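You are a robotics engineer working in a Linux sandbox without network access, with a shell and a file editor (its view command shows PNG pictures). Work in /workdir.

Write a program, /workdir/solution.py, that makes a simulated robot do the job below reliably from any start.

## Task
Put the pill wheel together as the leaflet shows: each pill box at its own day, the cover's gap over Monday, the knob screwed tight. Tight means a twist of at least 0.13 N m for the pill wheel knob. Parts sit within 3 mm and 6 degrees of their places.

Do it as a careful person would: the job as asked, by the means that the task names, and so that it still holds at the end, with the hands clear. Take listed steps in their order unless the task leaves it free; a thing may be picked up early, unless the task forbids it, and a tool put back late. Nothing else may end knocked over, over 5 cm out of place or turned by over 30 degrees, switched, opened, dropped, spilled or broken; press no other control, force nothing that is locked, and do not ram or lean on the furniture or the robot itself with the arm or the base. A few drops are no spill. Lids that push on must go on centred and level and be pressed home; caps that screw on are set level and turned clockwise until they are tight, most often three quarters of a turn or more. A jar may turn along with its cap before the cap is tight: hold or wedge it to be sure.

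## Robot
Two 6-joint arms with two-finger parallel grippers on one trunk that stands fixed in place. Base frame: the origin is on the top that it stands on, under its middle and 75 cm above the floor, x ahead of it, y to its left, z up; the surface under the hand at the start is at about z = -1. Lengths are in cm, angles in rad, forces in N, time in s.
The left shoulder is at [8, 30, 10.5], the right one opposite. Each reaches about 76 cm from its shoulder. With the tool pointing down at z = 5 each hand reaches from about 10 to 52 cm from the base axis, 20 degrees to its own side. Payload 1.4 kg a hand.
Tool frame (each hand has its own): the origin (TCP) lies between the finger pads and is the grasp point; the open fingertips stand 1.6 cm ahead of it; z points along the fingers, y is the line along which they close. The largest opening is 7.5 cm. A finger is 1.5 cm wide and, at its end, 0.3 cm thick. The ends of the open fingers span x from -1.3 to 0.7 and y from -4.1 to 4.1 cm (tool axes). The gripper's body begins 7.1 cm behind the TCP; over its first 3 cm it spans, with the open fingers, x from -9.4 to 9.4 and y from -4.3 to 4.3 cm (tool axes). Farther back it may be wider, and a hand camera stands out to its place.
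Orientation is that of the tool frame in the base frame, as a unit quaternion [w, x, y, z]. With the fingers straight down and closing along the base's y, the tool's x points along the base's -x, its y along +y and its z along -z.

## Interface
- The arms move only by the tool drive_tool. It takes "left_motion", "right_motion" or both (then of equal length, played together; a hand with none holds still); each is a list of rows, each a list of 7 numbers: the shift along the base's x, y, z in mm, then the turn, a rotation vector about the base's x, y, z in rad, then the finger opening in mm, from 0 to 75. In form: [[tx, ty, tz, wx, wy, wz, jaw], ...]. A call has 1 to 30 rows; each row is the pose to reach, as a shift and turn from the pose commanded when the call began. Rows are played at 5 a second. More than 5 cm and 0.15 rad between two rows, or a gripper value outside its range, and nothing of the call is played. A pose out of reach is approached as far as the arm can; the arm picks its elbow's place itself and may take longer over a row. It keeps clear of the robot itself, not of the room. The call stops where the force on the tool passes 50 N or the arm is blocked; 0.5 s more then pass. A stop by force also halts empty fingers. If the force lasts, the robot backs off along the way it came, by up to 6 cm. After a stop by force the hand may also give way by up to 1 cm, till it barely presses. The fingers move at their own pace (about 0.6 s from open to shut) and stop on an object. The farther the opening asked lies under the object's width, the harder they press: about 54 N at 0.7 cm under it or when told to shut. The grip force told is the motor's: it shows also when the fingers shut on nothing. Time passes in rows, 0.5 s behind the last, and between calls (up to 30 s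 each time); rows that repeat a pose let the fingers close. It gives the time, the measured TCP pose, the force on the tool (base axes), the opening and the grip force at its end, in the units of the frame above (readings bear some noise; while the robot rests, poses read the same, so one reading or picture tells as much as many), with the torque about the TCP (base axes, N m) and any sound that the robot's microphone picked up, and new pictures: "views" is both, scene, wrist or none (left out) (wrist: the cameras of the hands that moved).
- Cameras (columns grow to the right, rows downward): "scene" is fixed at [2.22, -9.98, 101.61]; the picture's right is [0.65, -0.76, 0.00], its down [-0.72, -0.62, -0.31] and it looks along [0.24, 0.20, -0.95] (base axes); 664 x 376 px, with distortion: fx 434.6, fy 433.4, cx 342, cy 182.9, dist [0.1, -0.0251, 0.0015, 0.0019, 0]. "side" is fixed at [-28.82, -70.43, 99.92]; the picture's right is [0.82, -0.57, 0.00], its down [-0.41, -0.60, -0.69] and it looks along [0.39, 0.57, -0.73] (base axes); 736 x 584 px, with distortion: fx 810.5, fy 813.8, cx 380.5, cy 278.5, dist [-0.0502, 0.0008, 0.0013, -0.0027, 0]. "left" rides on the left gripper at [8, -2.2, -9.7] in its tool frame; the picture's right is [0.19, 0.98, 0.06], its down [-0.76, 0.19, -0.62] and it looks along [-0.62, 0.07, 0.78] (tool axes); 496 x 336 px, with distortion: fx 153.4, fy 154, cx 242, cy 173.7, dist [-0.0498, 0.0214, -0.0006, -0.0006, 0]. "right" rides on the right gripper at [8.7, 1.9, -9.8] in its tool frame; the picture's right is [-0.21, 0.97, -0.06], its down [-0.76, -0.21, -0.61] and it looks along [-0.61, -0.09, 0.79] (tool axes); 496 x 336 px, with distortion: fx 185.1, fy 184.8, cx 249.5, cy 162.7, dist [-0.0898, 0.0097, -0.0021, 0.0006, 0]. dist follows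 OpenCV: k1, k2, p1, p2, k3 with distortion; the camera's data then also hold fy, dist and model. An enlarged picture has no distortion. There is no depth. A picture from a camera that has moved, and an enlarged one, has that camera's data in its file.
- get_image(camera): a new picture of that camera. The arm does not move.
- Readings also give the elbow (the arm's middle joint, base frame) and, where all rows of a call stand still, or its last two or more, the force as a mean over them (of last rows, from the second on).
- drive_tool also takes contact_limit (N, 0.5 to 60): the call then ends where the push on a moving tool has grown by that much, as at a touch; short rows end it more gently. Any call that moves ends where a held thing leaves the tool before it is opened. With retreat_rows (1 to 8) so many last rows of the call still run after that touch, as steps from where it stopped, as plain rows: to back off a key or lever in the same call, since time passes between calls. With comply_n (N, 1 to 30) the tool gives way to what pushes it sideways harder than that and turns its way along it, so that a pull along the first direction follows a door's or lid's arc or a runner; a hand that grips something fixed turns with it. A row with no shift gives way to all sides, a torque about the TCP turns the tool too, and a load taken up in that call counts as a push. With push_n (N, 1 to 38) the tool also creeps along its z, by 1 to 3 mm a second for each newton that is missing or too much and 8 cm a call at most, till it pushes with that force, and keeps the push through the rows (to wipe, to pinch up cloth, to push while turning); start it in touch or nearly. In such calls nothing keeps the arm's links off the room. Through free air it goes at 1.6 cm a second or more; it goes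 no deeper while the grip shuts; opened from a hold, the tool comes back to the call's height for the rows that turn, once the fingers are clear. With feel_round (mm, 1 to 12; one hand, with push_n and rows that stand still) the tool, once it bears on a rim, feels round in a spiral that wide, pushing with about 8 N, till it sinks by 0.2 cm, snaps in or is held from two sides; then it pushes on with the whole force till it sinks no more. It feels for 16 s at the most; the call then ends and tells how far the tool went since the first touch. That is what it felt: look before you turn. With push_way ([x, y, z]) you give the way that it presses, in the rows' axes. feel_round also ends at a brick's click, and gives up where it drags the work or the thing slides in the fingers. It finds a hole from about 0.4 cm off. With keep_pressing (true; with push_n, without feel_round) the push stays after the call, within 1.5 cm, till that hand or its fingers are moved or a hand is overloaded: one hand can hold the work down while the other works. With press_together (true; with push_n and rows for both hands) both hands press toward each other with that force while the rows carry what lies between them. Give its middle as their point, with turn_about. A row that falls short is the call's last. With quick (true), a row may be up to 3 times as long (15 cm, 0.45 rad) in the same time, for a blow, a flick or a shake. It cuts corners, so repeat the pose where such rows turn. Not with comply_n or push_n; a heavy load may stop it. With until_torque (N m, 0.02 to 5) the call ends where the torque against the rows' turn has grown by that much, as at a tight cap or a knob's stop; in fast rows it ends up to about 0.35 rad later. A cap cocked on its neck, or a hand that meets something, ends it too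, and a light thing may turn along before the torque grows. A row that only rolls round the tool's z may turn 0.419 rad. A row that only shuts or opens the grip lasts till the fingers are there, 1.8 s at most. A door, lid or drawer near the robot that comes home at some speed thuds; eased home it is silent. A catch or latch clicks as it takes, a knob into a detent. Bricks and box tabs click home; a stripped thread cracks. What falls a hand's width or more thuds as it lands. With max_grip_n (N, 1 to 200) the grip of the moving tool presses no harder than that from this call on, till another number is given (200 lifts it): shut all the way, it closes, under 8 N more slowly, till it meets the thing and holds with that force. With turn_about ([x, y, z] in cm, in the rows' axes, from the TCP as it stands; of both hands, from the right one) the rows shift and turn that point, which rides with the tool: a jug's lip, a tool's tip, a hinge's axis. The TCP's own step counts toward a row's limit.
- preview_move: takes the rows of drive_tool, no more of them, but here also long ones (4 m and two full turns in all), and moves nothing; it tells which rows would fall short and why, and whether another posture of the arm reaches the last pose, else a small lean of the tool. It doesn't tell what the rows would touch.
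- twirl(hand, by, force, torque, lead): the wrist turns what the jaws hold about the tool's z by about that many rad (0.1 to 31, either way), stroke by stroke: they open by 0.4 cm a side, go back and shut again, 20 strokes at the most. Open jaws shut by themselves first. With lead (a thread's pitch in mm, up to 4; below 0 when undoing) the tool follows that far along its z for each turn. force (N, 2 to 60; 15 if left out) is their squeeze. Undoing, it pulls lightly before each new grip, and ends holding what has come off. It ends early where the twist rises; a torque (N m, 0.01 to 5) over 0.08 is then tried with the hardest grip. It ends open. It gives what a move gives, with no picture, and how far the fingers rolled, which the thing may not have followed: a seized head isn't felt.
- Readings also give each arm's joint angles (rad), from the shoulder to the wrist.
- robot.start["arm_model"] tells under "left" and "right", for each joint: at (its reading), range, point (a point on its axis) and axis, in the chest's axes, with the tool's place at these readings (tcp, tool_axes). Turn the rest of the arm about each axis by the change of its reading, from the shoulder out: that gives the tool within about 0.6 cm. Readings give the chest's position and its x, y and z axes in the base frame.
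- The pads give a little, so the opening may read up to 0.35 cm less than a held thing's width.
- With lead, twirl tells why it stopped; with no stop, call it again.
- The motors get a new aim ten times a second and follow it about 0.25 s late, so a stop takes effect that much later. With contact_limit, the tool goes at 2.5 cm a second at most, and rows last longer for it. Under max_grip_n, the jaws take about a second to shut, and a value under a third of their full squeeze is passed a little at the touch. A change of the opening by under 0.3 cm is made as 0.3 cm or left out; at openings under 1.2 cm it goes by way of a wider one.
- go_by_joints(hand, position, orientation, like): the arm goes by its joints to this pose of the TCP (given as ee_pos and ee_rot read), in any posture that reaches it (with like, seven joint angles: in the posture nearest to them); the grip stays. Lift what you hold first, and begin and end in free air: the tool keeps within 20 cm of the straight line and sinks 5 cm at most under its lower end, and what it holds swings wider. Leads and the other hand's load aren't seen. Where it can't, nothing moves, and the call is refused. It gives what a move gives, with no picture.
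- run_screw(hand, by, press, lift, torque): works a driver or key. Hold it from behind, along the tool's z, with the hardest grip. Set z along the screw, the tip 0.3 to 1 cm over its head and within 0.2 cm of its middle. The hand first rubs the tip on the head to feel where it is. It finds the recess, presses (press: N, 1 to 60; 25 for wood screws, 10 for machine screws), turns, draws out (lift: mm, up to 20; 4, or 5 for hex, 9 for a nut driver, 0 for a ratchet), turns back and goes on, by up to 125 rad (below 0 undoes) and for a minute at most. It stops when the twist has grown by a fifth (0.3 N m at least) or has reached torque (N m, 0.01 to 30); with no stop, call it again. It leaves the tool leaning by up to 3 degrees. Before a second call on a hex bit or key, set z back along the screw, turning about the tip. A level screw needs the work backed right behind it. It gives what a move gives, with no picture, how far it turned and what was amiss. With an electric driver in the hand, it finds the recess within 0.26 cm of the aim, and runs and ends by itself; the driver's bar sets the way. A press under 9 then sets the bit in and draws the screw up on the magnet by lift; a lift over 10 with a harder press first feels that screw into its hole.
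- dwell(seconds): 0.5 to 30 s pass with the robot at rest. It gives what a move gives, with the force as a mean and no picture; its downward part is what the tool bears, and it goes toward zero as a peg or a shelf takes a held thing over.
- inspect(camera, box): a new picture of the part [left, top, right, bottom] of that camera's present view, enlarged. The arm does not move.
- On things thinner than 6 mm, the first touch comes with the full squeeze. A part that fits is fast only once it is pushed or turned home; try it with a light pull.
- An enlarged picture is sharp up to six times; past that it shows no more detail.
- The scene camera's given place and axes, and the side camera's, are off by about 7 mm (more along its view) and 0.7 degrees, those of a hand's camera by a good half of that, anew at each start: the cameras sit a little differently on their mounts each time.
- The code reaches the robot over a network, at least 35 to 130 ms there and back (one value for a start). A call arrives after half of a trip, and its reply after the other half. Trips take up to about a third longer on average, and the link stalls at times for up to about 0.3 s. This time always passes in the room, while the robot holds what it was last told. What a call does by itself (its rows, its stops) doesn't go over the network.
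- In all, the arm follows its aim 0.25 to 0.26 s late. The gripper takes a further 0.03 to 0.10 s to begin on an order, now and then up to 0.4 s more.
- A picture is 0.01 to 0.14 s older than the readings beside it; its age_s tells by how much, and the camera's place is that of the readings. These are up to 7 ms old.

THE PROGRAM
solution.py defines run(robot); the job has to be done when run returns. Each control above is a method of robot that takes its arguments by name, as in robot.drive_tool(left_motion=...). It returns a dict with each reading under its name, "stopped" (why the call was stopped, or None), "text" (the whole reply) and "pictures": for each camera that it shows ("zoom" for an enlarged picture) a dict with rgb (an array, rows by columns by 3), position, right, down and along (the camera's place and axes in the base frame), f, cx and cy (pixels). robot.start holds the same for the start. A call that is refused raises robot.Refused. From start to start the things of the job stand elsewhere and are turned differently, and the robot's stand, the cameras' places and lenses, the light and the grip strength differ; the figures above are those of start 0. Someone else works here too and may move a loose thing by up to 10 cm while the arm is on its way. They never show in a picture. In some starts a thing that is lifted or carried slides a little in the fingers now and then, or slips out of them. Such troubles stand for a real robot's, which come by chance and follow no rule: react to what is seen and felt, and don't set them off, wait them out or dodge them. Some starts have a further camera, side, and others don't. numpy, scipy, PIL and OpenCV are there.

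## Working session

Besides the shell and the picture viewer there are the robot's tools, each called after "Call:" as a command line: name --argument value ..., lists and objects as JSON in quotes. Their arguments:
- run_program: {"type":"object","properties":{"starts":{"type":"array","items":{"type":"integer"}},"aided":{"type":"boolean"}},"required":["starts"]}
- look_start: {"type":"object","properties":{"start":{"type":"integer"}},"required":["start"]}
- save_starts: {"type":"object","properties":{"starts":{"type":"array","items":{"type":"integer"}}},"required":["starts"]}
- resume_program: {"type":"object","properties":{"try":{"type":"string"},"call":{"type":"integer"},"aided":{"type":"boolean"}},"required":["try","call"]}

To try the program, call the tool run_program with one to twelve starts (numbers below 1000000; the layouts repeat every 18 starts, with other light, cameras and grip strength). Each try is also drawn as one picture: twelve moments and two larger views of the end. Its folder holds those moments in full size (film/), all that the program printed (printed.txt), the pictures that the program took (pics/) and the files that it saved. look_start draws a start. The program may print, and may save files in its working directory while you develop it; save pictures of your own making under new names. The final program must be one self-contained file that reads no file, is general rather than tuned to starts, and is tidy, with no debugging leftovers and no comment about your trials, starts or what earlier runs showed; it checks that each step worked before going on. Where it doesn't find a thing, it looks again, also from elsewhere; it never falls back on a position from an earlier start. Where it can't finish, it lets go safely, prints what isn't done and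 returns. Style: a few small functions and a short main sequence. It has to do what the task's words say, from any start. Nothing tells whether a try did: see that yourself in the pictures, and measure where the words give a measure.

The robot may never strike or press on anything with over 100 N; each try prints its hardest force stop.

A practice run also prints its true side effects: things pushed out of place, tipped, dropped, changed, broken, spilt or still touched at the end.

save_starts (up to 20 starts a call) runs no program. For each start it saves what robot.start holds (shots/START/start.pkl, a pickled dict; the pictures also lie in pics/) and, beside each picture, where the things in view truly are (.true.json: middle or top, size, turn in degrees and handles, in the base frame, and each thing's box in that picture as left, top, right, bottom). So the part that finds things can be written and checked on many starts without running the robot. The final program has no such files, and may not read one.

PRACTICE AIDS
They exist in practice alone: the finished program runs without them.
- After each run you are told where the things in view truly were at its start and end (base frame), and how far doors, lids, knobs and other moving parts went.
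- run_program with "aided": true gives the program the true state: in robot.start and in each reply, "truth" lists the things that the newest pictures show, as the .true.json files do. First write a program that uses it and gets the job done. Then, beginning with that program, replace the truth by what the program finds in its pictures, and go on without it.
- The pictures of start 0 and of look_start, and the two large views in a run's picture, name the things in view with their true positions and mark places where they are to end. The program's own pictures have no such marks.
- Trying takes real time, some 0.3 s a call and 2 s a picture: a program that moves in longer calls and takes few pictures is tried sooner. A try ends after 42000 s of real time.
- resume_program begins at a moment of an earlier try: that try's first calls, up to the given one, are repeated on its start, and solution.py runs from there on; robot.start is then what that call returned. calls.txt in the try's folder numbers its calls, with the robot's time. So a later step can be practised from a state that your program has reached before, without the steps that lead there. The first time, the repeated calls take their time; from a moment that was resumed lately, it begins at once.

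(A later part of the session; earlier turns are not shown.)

View /workdir/v/a.jpg

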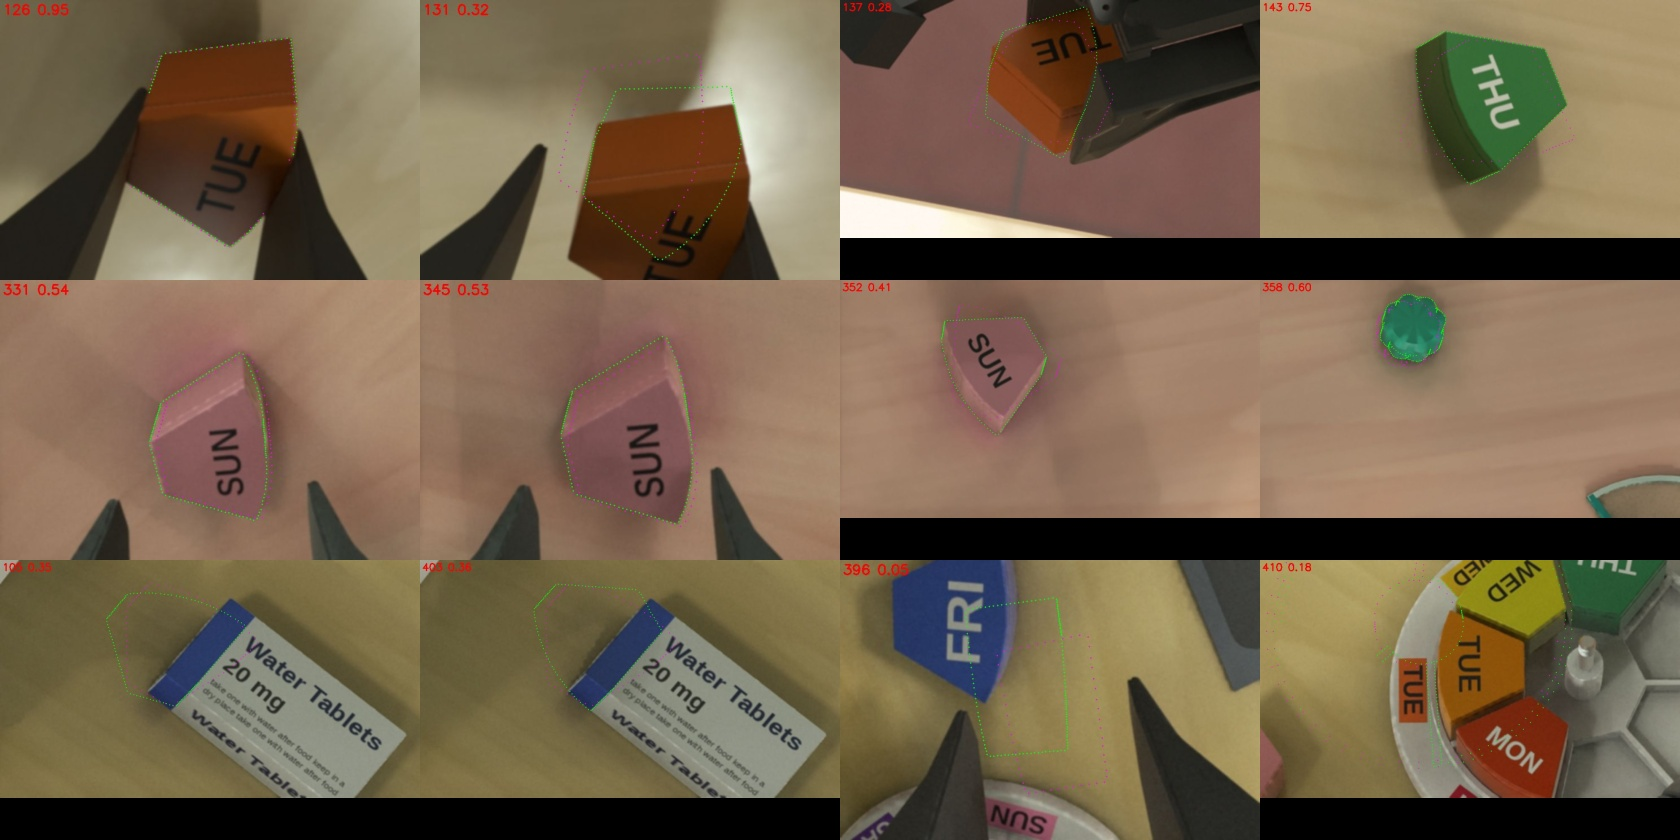

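```bash
cd /workdir && wc -l src/* && cat src/p7_task.py
```

```text
  141 src/p1_shapes.py
  231 src/p2_vision.py
  198 src/p3_arm.py
  267 src/p4_bench.py
  191 src/p5_survey.py
  118 src/p6_plan.py
  269 src/p7_task.py
 1415 total


# ---------------------------------------------------------------- handling the parts

def hover(bench, arm, part, grasp):
    """Looks at the part from close over it; tells whether it lies as the plan took it to."""
    planned = part.pose
    arm.jaw = min(7.5, grasp.width + 1.4)
    approach(bench, arm, raised(planned @ grasp.pose, 4.0))
    see_part(bench, arm, part, planned, 1.6, bench.lean(part), 0.24)
    return norm(difference(part.pose, planned) / (2, 2, 2, 0.2, 0.2, 0.2)) < 1


def pick(bench, arm, part, grasp):
    arm.move(raised(part.pose @ grasp.pose, 2.2), within=0.3)
    see_part(bench, arm, part, part.pose, 0.8, bench.lean(part))
    arm.move(part.pose @ grasp.pose, within=0.15)
    grip(arm, part, grasp)
    arm.load, arm.hold = part, inv(arm.tool) @ part.pose
    arm.move(raised(arm.tool, 1.5))
    see_load(bench, arm)


def grip(arm, part, grasp):
    arm.set_jaw(0)
    if abs(arm.gap + 0.1 - grasp.width) > 0.5:
        raise Setback(f"the fingers missed the {part.name}")


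def release(arm, play, lift=3.0):
    arm.set_jaw(arm.gap + play)
    arm.load = None
    arm.move(raised(arm.tool, lift))


def set_down(bench, arm, place):
    part = arm.load
    approach(bench, arm, raised(place, 1.5) @ inv(arm.hold))
    arm.move(raised(place, -0.1) @ inv(arm.hold))
    release(arm, 1.2)
    see_part(bench, arm, part, place)


def stand_up(bench, arm, tipped):
    """Sets a fallen box on an edge of its bottom, and draws the fingers out so that it settles upright."""
    approach(bench, arm, raised(tipped, 2.0) @ inv(arm.hold))
    arm.move(raised(tipped, 0.6) @ inv(arm.hold), within=0.3)
    arm.move(tipped @ inv(arm.hold))
    arm.set_jaw(arm.gap + 1.2)
    arm.load = None
    arm.move(tipped @ pose((0, 0, 4.5)) @ inv(arm.hold))
    find_parts(bench)


def check_hold(bench, arm):
    """Measures the load, and makes sure that the fingers will clear the parts round its seat."""
    see_load(bench, arm)
    tips = np.vstack([np.vstack(np.linspace(*finger_sections(arm.gap, side)[:2], 25)) for side in (1, -1)])
    tips = apply(raised(bench.seat(arm.load), 0.2) @ inv(arm.hold), tips)
    for body in bench.wheel_bodies(arm.load):
        planes = ConvexHull(body).equations
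        if (tips @ planes[:, :3].T + planes[:, 3]).max(1).min() < 0:
            raise Setback(f"the {arm.load.name} has slid in the fingers")


def lower(bench, arm, mouth):
    """Lines the held part up over a pose on the wheel and lowers it gently; tells how far past that pose it got."""
    arm.move(bench.wheel @ raised(mouth, 0.6) @ inv(arm.hold), within=0.25)
    check_hold(bench, arm)
    for _ in range(2):
        see_wheel(bench, arm)
        arm.trim((bench.wheel @ mouth)[:3, 3])
    entered, inside = (arm.reach_for((bench.wheel @ raised(mouth, -depth))[:3, 3]) for depth in (0.5, 1.0))
    arm.follow([arm.q + (entered - arm.q) * (0, 1, 0, 0, 0, 0), inside], SLOW / 2)
    see_wheel(bench, arm)
    return -(inv(bench.wheel @ mouth) @ arm.tool @ arm.hold)[2, 3]


def insert(bench, arm, seat, mouth):
    """Lowers the held part till it is past its seat's mouth, trying round about.

    A box comes in from outside, where the gap between its neighbours is wider.
    """
    start = {"box": (1.8, 0, 4.5), "cover": (0, 0, 4.5), "knob": (0, 0, 2.8)}[arm.load.kind]
    approach(bench, arm, bench.wheel @ seat @ pose(start) @ inv(arm.hold))
    check_hold(bench, arm)
    see_wheel(bench, arm, 2.0)
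    misjudged = np.zeros(2)
    for attempt in range(8):
        aside = arc(0.05 * np.sqrt(max(0, attempt - 1)), 2.4 * attempt, count=1)[0] + attempt % 2 * misjudged
        depth = lower(bench, arm, seat @ pose((*aside, mouth)))
        if depth > 0.3:
            return
        if depth < -0.8:
            break
        # It rests on the rim, so any depth that it seems to have is an error along the line of sight.
        sight = (inv(bench.wheel @ seat) @ arm.camera)[:3, 3]
        misjudged = -depth * sight[:2] / sight[2]
        arm.move(raised(arm.tool, 0.7))
    raise Setback(f"the {arm.load.name} does not go into its seat")


def put_in(bench, arm, goal):
    """Puts the held part into its seat; the knob is only set on the stud."""
    part, seat = arm.load, bench.seat(arm.load)
    if part is bench.knob:
        seat = seat @ yawed(yaw_of(inv(bench.wheel) @ goal))
    mouth = (WALL if part.kind == "box" else POST) * bench.scale - seat[2, 3]
    insert(bench, arm, seat, mouth)
    if part is bench.cover:
        arm.move(bench.wheel @ raised(seat, 1.0) @ inv(arm.hold))
        see_load(bench, arm)
        see_wheel(bench, arm)
        arm.move(bench.wheel @ raised(seat, -0.1) @ inv(arm.hold))
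    left = arm.tool @ arm.hold
    release(arm, 0.6 if part.kind == "box" else 1.2)
    see_wheel(bench, arm)
    see_part(bench, arm, part, left, lean=0.1)


def in_place(bench, part):
    if part.pose is None or part.fallen:
        return False
    aside, high, tipped, turned = {"box": (0.5, 0.22, 0.13, 0.1), "cover": (0.3, 0.25, 0.05, 0.045),
                                   "knob": (0.3, 0.9, 0.15, np.inf)}[part.kind]
    offset = bench.offset(part)
    return norm(offset[:2, 3]) < aside and offset[2, 3] < high and tilt_of(offset) < tipped and abs(yaw_of(offset)) < turned


def install(bench, part):
    """Brings a part to its seat, by way of resting places where no single grasp will do."""
    for _ in range(10):
        arm, grasp, goal, final = plan(bench, part)
        if hover(bench, arm, part, grasp) and not in_place(bench, part):
            pick(bench, arm, part, grasp)
            finish = stand_up if part.fallen else put_in
            (finish if final else set_down)(bench, arm, goal)
        part.seated = in_place(bench, part)
        if part.seated:
            return
    raise Setback(f"the {part.name} does not stay in its seat")


def misplaced(bench, parts):
    """Looks over the wheel, and gives those of these parts that do not sit in their places."""
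    arm = min(bench.arms, key=lambda arm: norm(arm.foot - bench.wheel[:2, 3]))
    for swing in (0, 0.8):
        if parts:
            approach(bench, arm, gaze(bench, arm, swing, 24))
            see_wheel(bench, arm, 2.0)
            parts = [part for part in parts if not (on_seat(bench, arm, part) and in_place(bench, part))]
    return parts


def check_boxes(bench):
    for box in misplaced(bench, bench.boxes):
        box.seated = False
    for box in bench.boxes:
        if not box.seated:
            install(bench, box)


def check_cover(bench):
    if misplaced(bench, [bench.cover]):
        raise Setback("the cover's gap is not over Monday")


def stroke(arm, grips, down, twists):
    """Turns the knob step by step, pressing the wheel onto the table; adds to the twists felt, and tells if it's tight."""
    press, stride = 1.2, 1 if down else 3
    for end in range(stride, len(grips), stride):
        arm.follow(arm.solve(raised(grips[end - stride + 1:end + 1], -press), arm.q)[0])
        twist = arm.reply[arm.name + "_torque"][2]
        growth = twist - np.median(twists)
        twists.append(twist)
        if growth > TIGHT:
            break
        if down and growth > TIGHT / 2:
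            press = 2.2
    arm.follow([arm.posture(grips[end])])
    return down and growth > TIGHT


def tighten(bench):
    """Screws the knob down in quarter turns, taking it anew for each, till the twist has grown enough."""
    knob, twists = bench.knob, [0.1] * 9
    knob.pose = bench.wheel @ raised(bench.seat(knob), 0.4)
    arm, grasp, goal, _ = plan(bench, knob)

    def grips():
        axis = bench.wheel @ raised(bench.seat(knob), bench.offset(knob)[2, 3] + 0.1)
        return np.array([axis @ yawed(yaw_of(inv(axis) @ goal) - turn) @ grasp.pose for turn in np.linspace(0, np.pi / 2, 10)])

    arm.jaw = grasp.width + 1.2
    approach(bench, arm, goal @ grasp.pose)
    for _ in range(40):
        see_wheel(bench, arm, 1.5)
        see_part(bench, arm, knob, grips()[0] @ inv(grasp.pose), 0.8)
        arm.move(grips()[0], within=0.2)
        grip(arm, knob, grasp)
        if stroke(arm, grips(), bench.offset(knob)[2, 3] < 0.2, twists):
            return
        arm.set_jaw(grasp.width + 1.2)
        arm.follow(arm.solve(grips()[::-1], arm.q)[0])
    raise Setback("the knob does not get tight")


# ---------------------------------------------------------------- the job

def free_hands(bench):
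    """Opens fingers that hold nothing loose, feels out an arm whose aim is not known, and parks both."""
    for arm in bench.arms:
        if arm.jaw == 0 and (arm.load is None or arm.gap < 1):
            release(arm, 1.4)
    for arm in sorted(bench.arms, key=lambda arm: not arm.aim_known):
        if not arm.aim_known:
            park(bench, arm, 0)
            arm.feel_friction()
        park(bench, arm)


def unload(bench):
    for arm in bench.arms:
        if arm.load:
            set_down(bench, arm, spare_place(bench, arm))


def take_stock(bench):
    """Finds everything anew and sets down what is still held: at the start, and after a setback."""
    free_hands(bench)
    find_leaflet(bench)
    find_wheel(bench)
    if not bench.calibrated:
        calibrate(bench)
    find_parts(bench)
    unload(bench)


def persist(bench, step):
    """Does a step, taking stock after each setback; tells whether it got done."""
    for attempt in range(10):
        try:
            if attempt and step is not take_stock:
                take_stock(bench)
            step(bench)
            return True
        except (Setback, bench.robot.Refused) as setback:
            print(f"Looking again: {setback}.")
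    return False


def run(robot):
    bench = Bench(robot)
    steps = {"finding the things": take_stock,
             **{f"seating the {box.name}": partial(install, part=box) for box in bench.boxes},
             "checking the boxes": check_boxes,
             "putting the cover on": partial(install, part=bench.cover),
             "setting the knob on": partial(install, part=bench.knob),
             "tightening the knob": tighten,
             "letting the knob go": free_hands,
             "checking the cover": check_cover,
             "clearing the hands": free_hands}
    for done, step in enumerate(steps.values()):
        if not persist(bench, step):
            persist(bench, unload)
            persist(bench, free_hands)
            print("Not done:", ", ".join(list(steps)[done:]))
            return
    print("The pill wheel is put together.")
```

```bash
cd /workdir && cat src/p5_survey.py src/p4_bench.py
```

```text
# ---------------------------------------------------------------- finding the things

def tint(rgb, white=WHITE):
    """Hue and saturation, as the angle and the length of a complex number."""
    balanced = np.divide(rgb, white) + 0.01
    return balanced @ np.exp(2j * np.pi * np.arange(3) / 3) / balanced.max(-1)


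class Overview:
    """All that a camera sees of the table, in which things are spotted by their colours."""

    STEP = 0.4
    PLACES = np.dstack(np.meshgrid(np.arange(-10, 85, STEP), np.arange(-90, 90, STEP)))

    def __init__(self, bench, eye):
        self.eye, self.view, self.frame, self.table = eye, eye.look(), inv(eye.camera), bench.table
        wood = self.colour([(x, y, self.table) for x in range(10, 50) for y in range(-45, 46)])
        self.tints, self.lit = tint(self.view.rgb, bench.white), np.float32(self.view.rgb.max(2) > 0.3 * wood.max())
        unlike_wood = abs(self.tints - tint(wood, bench.white))
        self.wood = unlike_wood < 0.1
        self.white = abs(self.tints) < np.minimum(unlike_wood, 0.2)

    def colour(self, points):
        pixels = self.view.project(self.frame, points)
        shown = sample(self.view.rgb, pixels[None])[0][self.view.shows(pixels)]
        return np.median(shown if len(shown) else [WHITE], 0)

    def coloured(self, colour, shift, strength):
        """An image of how well each pixel matches a colour whose hue is shifted and whose saturation is scaled."""
        ratio = np.log(self.tints / (strength * tint(colour)) + 1e-9)
        return np.exp(-np.hypot(ratio.real / 0.6, (ratio.imag - shift) / 0.35) ** 4) * ~self.wood

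    def read(self, image, places, height):
        """What the image shows at these places, that high over the table."""
        pixels = self.view.project(self.frame, np.insert(places, 2, self.table + height, -1))
        return sample(np.float32(image * self.lit), pixels) * self.view.shows(pixels)

    def blank(self, frame, body):
        if frame is not None:
            outline = cv2.convexHull(self.view.project(self.frame @ frame, body).astype(np.int32))
            cv2.fillConvexPoly(self.lit, outline, 0)

    def search(self, marks, frames):
        """Slides marks, each (points, height, image, weight), over the table; gives the best score and frame."""
        charts = [weight / len(points) * self.read(image, self.PLACES, height) for points, height, image, weight in marks]
        tries = []
        for frame in frames:
            score = sum(np.roll(chart, -step, (1, 0)) for chart, mark in zip(charts, marks)
                        for step in np.rint(mark[0] @ frame[:2, :2].T / self.STEP).astype(int))
            _, best, _, cell = cv2.minMaxLoc(cv2.blur(score, (3, 3)))
            tries.append((best, pose((*self.PLACES[cell[::-1]], self.table)) @ frame))
        return max(tries, key=lambda entry: entry[0])


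def spot_leaflet(overview):
    across, sides = np.linspace(-19, 19, 9), np.array([-1, 1])
    marks = [(np.c_[np.full(9, x), across], z, overview.white, weight) for x, z, weight in ((-0.8, 0, -0.5), (0.4, 0.8, 0.5))]
    marks += [(np.c_[np.full(2, LEAFLET_LEAN * z), half * sides], z, overview.white, weight / 3)
              for z in (2, 8, 14) for half, weight in ((20.3, 0.5), (21.7, -0.5))]
    return overview.search(marks, [yawed(turn) @ np.diag([1, width, 1, 1])
                                   for turn in np.arange(-1.1, 1.1, 0.04) for width in np.arange(0.92, 1.1, 0.04)])


def spot_wheel(overview):
    marks = [(arc(8.65, -day * SECTOR - 0.15, -day * SECTOR + 0.15, 3), FLOOR, overview.coloured(colour, 0, 0.6), 0.1)
             for day, colour in enumerate(DAYS.values())]
    marks += [(LABEL_GAPS, FLOOR, overview.white, 0.3), (1.22 * LABEL_GAPS, FLOOR, overview.white, -0.3)]
    return overview.search(marks, [yawed(turn) @ np.diag([size, size, 1, 1])
                                   for turn in np.arange(0, 2 * np.pi, 0.1) for size in (0.91, 0.97, 1.03)])


def spot_part(bench, overview, part, image):
    """Spots a patch of the part's size in an image of where its colour shows."""
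    size, *around = {"box": (1.6, 4.2), "cover": (1.4, 3.0, 4.5), "knob": (1.1, 2.8)}[part.kind]
    rings = [(size, image, 1), (around[0], overview.wood, 0.2)] + [(radius, image, -1.5) for radius in around]
    height = 0.8 * bench.body(part)[:, 2].max()
    score, spot = overview.search([(arc(r * bench.scale)[::3], height, *rest) for r, *rest in rings], [np.eye(4)])
    return score, raised(spot, height)


def spot_parts(bench, overview):
    """The score and the place of each part; the boxes' hues may be off by a shared shift, the knob's by its own."""
    shifts, tries = np.linspace(-0.3, 0.3, 7), []
    teal = np.max([overview.coloured(TEAL, shift, 0.9) for shift in shifts], 0)
    for shift in shifts:
        images = np.array([overview.coloured(colour, shift, 0.85) for colour in DAYS.values()])
        images = [*images * (images == images.max(0)), overview.white, teal]
        tries.append({part: spot_part(bench, overview, part, image) for part, image in zip(bench.parts, images)})
    return max(tries, key=lambda spots: sum(score for score, _ in spots.values()))


def lowered(eye, frame, height):
    """The level frame at that height which lies on the same line of sight, and how much farther away it is."""
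    lens = eye.camera[:3, 3]
    stretch = (height - lens[2]) / (frame[2, 3] - lens[2])
    return yawed(yaw_of(frame), lens + stretch * (frame[:3, 3] - lens)), stretch


def overviews(bench):
    """From the scene camera, with the arms out of its way; then, as the arms swing round, from the hands too."""
    for bearing in (1.9, 2.5, 1.0, 0.2, -0.6):
        for arm in bench.arms:
            park(bench, arm, bearing)
        for eye in [bench.scene, *bench.arms] if bearing < 1.5 else [bench.scene]:
            yield Overview(bench, eye)


def find_leaflet(bench):
    for overview in overviews(bench):
        score, frame = spot_leaflet(overview)
        if score > 0.55:
            bench.leaflet = frame
            return


def monday(bench, overview):
    """The wheel's frame, turned by whole days till the labels have their days' hues."""
    label = prism(arc(8.62, -0.17, 0.17, 15), FLOOR) * bench.scale
    frames = [bench.wheel @ yawed(-day * SECTOR) for day in range(7)]
    seen = tint([overview.colour(apply(frame, label)) for frame in frames], bench.white)
    errors = [np.angle(np.roll(seen, -day) / tint(list(DAYS.values()))) for day in range(7)]
    return frames[np.cos(errors).sum(1).argmax()]


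def find_wheel(bench):
    for overview in overviews(bench):
        overview.blank(bench.leaflet, np.vstack(LEAFLET))
        score, frame = spot_wheel(overview)
        if score < 0.35:
            continue
        bench.scale = bench.scale if bench.calibrated else norm(frame[:, 0])
        bench.wheel = yawed(yaw_of(frame), frame[:3, 3])
        with suppress(Setback):
            see_wheel(bench, overview.eye)
            bench.white = overview.colour(apply(bench.wheel, prism(LABEL_GAPS, FLOOR) * bench.scale))
            bench.wheel, stretch = lowered(overview.eye, monday(bench, overview), bench.table)
            bench.scale *= 1 if bench.calibrated else stretch
            bench.ground += list(bench.wheel[:2, 3] + LABEL_GAPS)
            bench.overview = overview
            return
    raise Setback("the wheel is nowhere in sight")


def lid_end(bench, eye, box):
    """1 where the seam of the lid shows at the end that the box's shape has it at, and -1 at the other."""
    view, frame = eye.look(apply(box.pose, bench.body(box))), inv(eye.camera) @ box.pose
    bottom, top = np.split(bench.body(box), 2)
    lines = along(bottom)[0][:, None] + np.linspace(0.1, 0.9, 50)[:, None] * (top[0] - bottom[0])
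    lines = lines[~hidden(apply(frame, lines[:, 25]), [apply(frame, bench.body(box))])]
    profile = sample(view.rgb, view.project(frame, lines)).sum((0, 2))
    crease = abs(np.diff(gaussian_filter1d(profile, 1), 2))
    return 1 if crease[-14:-2].sum() > crease[2:14].sum() else -1


def find_part(bench, overview, part, spot):
    """Measures a part that was spotted on the table or on the wheel; a box may have fallen on its side."""
    height, support = spot[2, 3] - bench.table, np.median(Relief(bench).heights(spot[:2, 3] + arc(1.3)))
    support = support if support < bench.table + POST else bench.table
    guess = raised(lowered(overview.eye, spot, support + height)[0], -height)
    fits = []
    for side, fallen in [(0, 0), (0, 1), (1, 1), (2, 1)] if part.kind == "box" else [(0, 0)]:
        candidate = replace(part, pose=guess, side=side, fallen=fallen)
        with suppress(Setback):
            fits.append((see_part(bench, overview.eye, candidate, guess, 0.8, bench.lean(candidate), np.pi), candidate))
            if fits[-1][0] > 0.75:
                break
    if fits:
        best = max(fits, key=lambda entry: entry[0])[1]
        part.pose, part.side = lowered(overview.eye, best.pose, support)[0], best.side
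        part.fallen = best.fallen and lid_end(bench, overview.eye, best)
        bench.ground.append(part.pose[:2, 3])


def find_parts(bench):
    """Finds all loose parts anew; a spot that proves to be something else gives way to the next best."""
    for part in bench.loose():
        part.pose, part.fallen = None, 0
    for overview in overviews(bench):
        overview.blank(bench.leaflet, np.vstack(LEAFLET))
        for _ in range(3):
            spots = spot_parts(bench, overview)
            for part in bench.missing():
                score, spot = spots[part]
                if score >= max(0.4, *(rival for rival, place in spots.values() if norm(place - spot) < 3)):
                    find_part(bench, overview, part, spot)
                if part.pose is None and not (part.tried and on_seat(bench, overview.eye, part)):
                    overview.blank(spot, prism(arc(3), 0))
            if not bench.missing():
                return

# ---------------------------------------------------------------- the workplace

CELL, CORNER, GRID = 0.2, np.array([-40.0, -100.0]), (1000, 750)  # maps of the table; rows go along y
SLIDE = 1.5  # room kept under a carried part, in case it slides in the fingers


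def cells(points):
    return (np.asarray(points)[..., :2] - CORNER) / CELL


class Bench:
    """The arms, and what is known of the things on the table."""

    def __init__(self, robot):
        self.robot = robot
        self.arms = [Arm(robot, "left"), Arm(robot, "right")]
        self.boxes = [Part(f"{day} box", "box", colour) for day, colour in DAYS.items()]
        self.cover, self.knob = Part("cover", "cover", TEAL), Part("knob", "knob", TEAL)
        self.parts = [*self.boxes, self.cover, self.knob]
        self.scene = Eye(robot, "scene")
        self.table, self.scale, self.white = -0.5, 0.97, WHITE
        self.wheel = self.leaflet = self.overview = None
        self.ground = [arm.foot for arm in self.arms]  # places known to lie on the table
        self.calibrated = False

    def seat(self, part):
        """Where a part belongs, in the wheel's frame."""
        if part.kind == "box":
            return yawed(-self.boxes.index(part) * SECTOR) @ pose(self.scale * np.array([BOX_RADIUS, 0, FLOOR]))
        return pose((0, 0, self.scale * (SHOULDER + (HUB_HEIGHT if part is self.knob else 0))))

    def body(self, part):
        return part.shape * self.scale

    def extent(self, part):
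        return COVER_DISC * self.scale if part is self.cover else self.body(part)

    def offset(self, part):
        """Where a part was last seen, in the frame of its seat."""
        return inv(self.wheel @ self.seat(part)) @ part.pose

    def wheel_bodies(self, but=None):
        seated = [part for part in self.parts if part.seated and part is not but]
        return [body * self.scale for body in WHEEL_BODIES] + [apply(self.seat(p), 1.03 * self.body(p)) for p in seated]

    def loose(self, but=None):
        held = [arm.load for arm in self.arms]
        return [part for part in self.parts if part.pose is not None and not part.seated and part not in (but, *held)]

    def missing(self):
        return [part for part in self.parts if part.pose is None]

    def lean(self, part):
        """How far a part may be tipped where it rests."""
        return 0.15 if part.fallen or part.pose[2, 3] > self.table + 0.8 else 0.01


class Relief:
    """A height map of everything that the mover, an arm, must keep clear of; away from the work, that is the room."""

    def __init__(self, bench, mover=None, but=None):
        bodies = [prism(arc(6.5), 70)] + [prism(arc(6.0) + arm.foot, 15) for arm in bench.arms]
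        bodies += [prism(rectangle(-4.2, 4.2, -10.5, 10.5) + arm.foot, 2.5) for arm in bench.arms]
        bodies += [prism(arc(11.5) + arm.foot, 45) for arm in bench.arms if mover not in (None, arm)]
        bodies += [apply(part.pose, bench.body(part)) for part in bench.loose(but)]
        if bench.cover.seated:
            bodies.append(apply(bench.wheel @ bench.seat(bench.cover), COVER_DISC * bench.scale))
        elif bench.cover in bench.loose(but):
            bodies.append(apply(bench.cover.pose, COVER_DISC * bench.scale))
        if bench.wheel is not None:
            bodies += [apply(bench.wheel, body) for body in (PLATE * bench.scale, *bench.wheel_bodies(but))]
        if bench.leaflet is not None:
            bodies += [apply(bench.leaflet, layer) for layer in LEAFLET]
        bodies += [prism(arc(34) + arm.foot, bench.table) for arm in bench.arms]
        bodies.append(prism(np.vstack([arc(22) + place for place in bench.ground]), bench.table))
        heights = np.full(GRID, 70, np.float32)
        for body in sorted(bodies, key=lambda body: body[:, 2].max()):
            cv2.fillConvexPoly(heights, cv2.convexHull(np.rint(cells(body)).astype(np.int32)), body[:, 2].max())
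        self.layers = np.array([cv2.dilate(heights, cv2.getStructuringElement(cv2.MORPH_ELLIPSE, (size, size))) + above
                                for size, above in ((1, 0.0), (7, 0.3), (19, 1.0))])

    def heights(self, points, layer=0):
        column, row = np.moveaxis(np.clip(np.rint(cells(points)).astype(int), 0, np.array(GRID[::-1]) - 1), -1, 0)
        return self.layers[layer, row, column]

    def crowding(self, points):
        """A price for each set of points that grows as they come near to things or into them."""
        return (20, 3, 1) @ (self.heights(points, slice(None)) - points[..., 2]).max(-1).clip(0, 1.5)


def travel(bench, arm, target, low=None):
    """Goes to a posture by the shortest way that clears everything, rising and drawing in as needed."""
    relief, ends = Relief(bench, arm), np.array([arm.q, target])
    tools = arm.chain(ends)[0]
    outward = tools[:, :2, 3] - arm.foot
    ways = []
    for height, reach in product((0, 7, 9, 11, 13, 15, 19, 24), (90, 36, 26, 17)):
        goals = tools.copy()
        goals[:, 2, 3] = np.maximum(goals[:, 2, 3], bench.table + height)
        lifted = arm.solve(goals, ends)[0]
        goals[:, :2, 3] = arm.foot + outward * np.minimum(1, reach / norm(outward, axis=1, keepdims=True))
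        drawn = arm.solve(goals, lifted)[0]
        way = np.array([ends[0], lifted[0], *drawn, lifted[1], ends[1]])
        postures = np.linspace(way[:-1], way[1:], 40, axis=1).reshape(-1, 6)
        points = arm.outline(postures, max(arm.gap, arm.jaw))
        if arm.load:
            load = np.vstack([bench.extent(arm.load) * (share, share, 1) for share in (1, 0.7, 0.35)])
            points = np.concatenate([points, apply(raised(arm.chain(postures)[0], -SLIDE) @ arm.hold, load)], 1)
        steps = norm(np.diff(points, axis=0), axis=2).max(1)
        ways.append((steps @ (1 + 4 * relief.crowding(points[1:])), way))
    way = min(ways, key=lambda entry: entry[0])[1]
    arm.follow([b for a, b in zip(way[:-2], way[1:-1]) if min(abs(b - a).max(), abs(b - target).max()) > 0.02] + [target])


def park(bench, arm, bearing=1.9):
    """Folds the arm and swings it out to its own side."""
    target = np.array([bearing * np.sign(arm.foot[1]) * arm.axes[0, 2], -0.3, 1.9, 1.4, np.pi / 2, 0])
    if abs(target - arm.q).max() > 0.15:
        travel(bench, arm, target)


def approach(bench, arm, goal):
    for other in bench.arms:
        if other is not arm:
            park(bench, other)
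    travel(bench, arm, arm.solve(goal[None])[0][0])


# ---------------------------------------------------------------- measuring with the hand cameras

def measure(eye, guess, extent, edges, bodies, reach, spread, turns):
    """Fits a thing near `guess` in a new picture; `bodies` are those that may hide it, in its frame."""
    view = eye.look(apply(guess, np.vstack([extent + step for step in (reach + 0.3) * np.r_[np.eye(3), -np.eye(3)]])))
    screens = eye.screens()

    def model(frame):
        return edges(view, frame), screens + [apply(frame, body) for body in bodies]

    frame, share = best_fit(view, inv(eye.camera) @ guess, model, reach, spread, turns)
    return eye.camera @ frame, share


def see_wheel(bench, eye, reach=1.0, least=0.5):
    days = [day for day, box in enumerate(bench.boxes) if not box.seated]
    bodies = bench.wheel_bodies()
    bodies += [apply(inv(bench.wheel) @ arm.tool @ arm.hold, 1.05 * bench.body(arm.load)) for arm in bench.arms if arm.load]
    found, share = measure(eye, bench.wheel, PLATE * bench.scale, lambda _, frame: wheel_edges(bench.scale, frame, days),
                           bodies, reach, (1, 1, 1, 0.03, 0.03, 0.1), (0, -0.08, 0.08))
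    if share < least:
        raise Setback("the wheel is not where it was")
    bench.wheel = found


def see_part(bench, eye, part, guess, reach=1.2, lean=0.01, swing=0.12):
    """Measures a part that lies within `reach` of the guess, and is tipped and turned by about `lean` and `swing`.

    Gives the share of its edges that were found.
    """
    bodies = [apply(other.pose, bench.body(other)) for other in bench.loose(part)]
    bodies += [apply(bench.wheel, body) for body in bench.wheel_bodies(part)]
    swing, step = {"box": (swing, 0.12), "cover": (swing, 0.06), "knob": (0.32, 0.16)}[part.kind]
    turns = np.arange(-swing, swing + 0.01, step)
    found, share = measure(eye, guess, bench.extent(part), partial(part_edges, part, bench.scale),
                           [apply(inv(guess), body) for body in bodies], reach, (0.5, 0.5, 0.3, lean, lean, 0.2), turns)
    if share < (0.68 if part.fallen else 0.55):
        raise Setback(f"the {part.name} is not where it should be")
    part.pose = found
    return share


def see_load(bench, arm):
    """Measures how the part sits in the fingers."""
    see_part(bench, arm, arm.load, arm.tool @ arm.hold, 0.8, 0.03)
    arm.hold = inv(arm.tool) @ arm.load.pose


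def on_seat(bench, eye, part):
    """Looks for a part where it belongs; tells whether it is there or thereabouts."""
    with suppress(Setback):
        see_part(bench, eye, part, bench.wheel @ bench.seat(part), 0.6, 0.03)
        return True
    return False


def find_mount(arm):
    """Corrects the hand camera's place on the tool by the open fingers' tips; tells whether they were seen."""
    edges = finger_edges(arm.gap)
    view = arm.look(apply(arm.tool, prism(rectangle(-2, 2, -5.5, 5.5), -1, 2.5)))
    frame, share = best_fit(view, inv(arm.mount), lambda _: (edges, []), 2.0, (0.4, 0.4, 0.4, 1e-4, 1e-4, 0.003))
    if share > 0.7:
        arm.mount = inv(frame)
    return share > 0.7


def gaze(bench, arm, swing, height):
    """A tool pose from which the hand camera sees the whole wheel past the fingers."""
    offset = bench.wheel[:2, 3] - arm.foot
    back = max(11.0, norm(offset) - 32)
    sight = yawed(np.arctan2(*offset[::-1]) + 0.4 * swing, bench.wheel[:3, 3]) @ pose(
        (-back, 0, height), (0, np.pi - np.arctan2(back, height), 0))
    return sight @ yawed(-swing) @ pose(turn=(0, 0.25, 0)) @ pose(-arm.mount[:3, 3])


def catch_sight(bench, arm):
    """Measures the wheel with a hand camera that may be turned from where it is read; tells whether it did."""
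    wheel = bench.wheel
    for turn in prism(np.vstack([(0, 0), arc(0.08)[::8]]), 0):
        bench.wheel = arm.camera @ pose(turn=turn) @ inv(arm.camera) @ wheel
        with suppress(Setback):
            see_wheel(bench, arm, 4.0, 0.75)
            return True
    bench.wheel = wheel
    return False


def sight_wheel(bench):
    """Views of the wheel, each as the index of the camera, the joint readings and the pose in the camera's frame."""
    wheel, sightings = bench.wheel, []
    for index, arm in enumerate(bench.arms):
        mounted = False
        for swing, height in ((0.8, 24), (0, 28), (-0.8, 24), (0.2, 22), (0.7, 27), (-0.2, 26), (-0.6, 28)):
            approach(bench, arm, gaze(bench, arm, swing, height))
            mounted = mounted or find_mount(arm)
            if catch_sight(bench, arm):
                sightings.append((index, arm.reading, inv(arm.camera) @ bench.wheel))
            if mounted and sum(entry[0] == index for entry in sightings) >= 4:
                break
        else:
            raise Setback(f"the {arm.name} hand's camera does not find the wheel or the fingers")
        bench.wheel = wheel
        park(bench, arm)
    if bench.overview.eye is bench.scene:
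        see_wheel(bench, bench.scene)
        sightings.append((2, None, inv(bench.scene.camera) @ bench.wheel))
    return sightings


def calibrate(bench):
    """Finds the errors of joints and cameras, the table's height and the kit's scale from views of the wheel."""
    sightings, tips = sight_wheel(bench), pose((0, 0, 1))
    spread = [0.03] * 12 + ([0.06] * 3 + [0.005] * 3) * 2 + [0.45, 0.45, 0.8] + [0.007] * 3 + [3, 3, 0.5, 0.1, 0.05]
    noise = [[0.07] * 3 + [0.004] * 3] * 2 + [[0.05, 0.05, 0.3, 1, 1, 0.004]]

    def unpack(x):
        mounts = [tips @ pose(m[:3], m[3:]) @ inv(tips) @ arm.mount for m, arm in zip(x[12:24].reshape(2, 6), bench.arms)]
        mounts.append(bench.scene.mount @ pose(x[24:27], x[27:30]))
        wheel = yawed(yaw_of(bench.wheel) + x[33], x[30:33] + (*bench.wheel[:2, 3], bench.table))
        return x[:12].reshape(2, 6), mounts, wheel, 1 + x[34]

    def misses(x):
        biases, mounts, wheel, growth = unpack(x)
        rows = [x / spread]
        for index, reading, seen in sightings:
            stand = np.eye(4) if reading is None else bench.arms[index].chain(reading + biases[index])[0]
            miss = difference(inv(stand @ mounts[index]) @ wheel, seen) - np.r_[(growth - 1) * seen[:3, 3], 0, 0, 0]
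            rows.append(miss / noise[index])
        return np.concatenate(rows)

    result = least_squares(misses, np.zeros(35), loss="soft_l1", f_scale=2)
    if abs(result.fun).max() > 6:
        raise Setback("the views of the wheel disagree")
    biases, mounts, bench.wheel, growth = unpack(result.x)
    bench.table, bench.scale, bench.scene.mount = bench.wheel[2, 3], bench.scale * growth, mounts[2]
    for arm, bias, mount in zip(bench.arms, biases, mounts):
        arm.bias, arm.mount = bias, mount
    bench.calibrated = True
```

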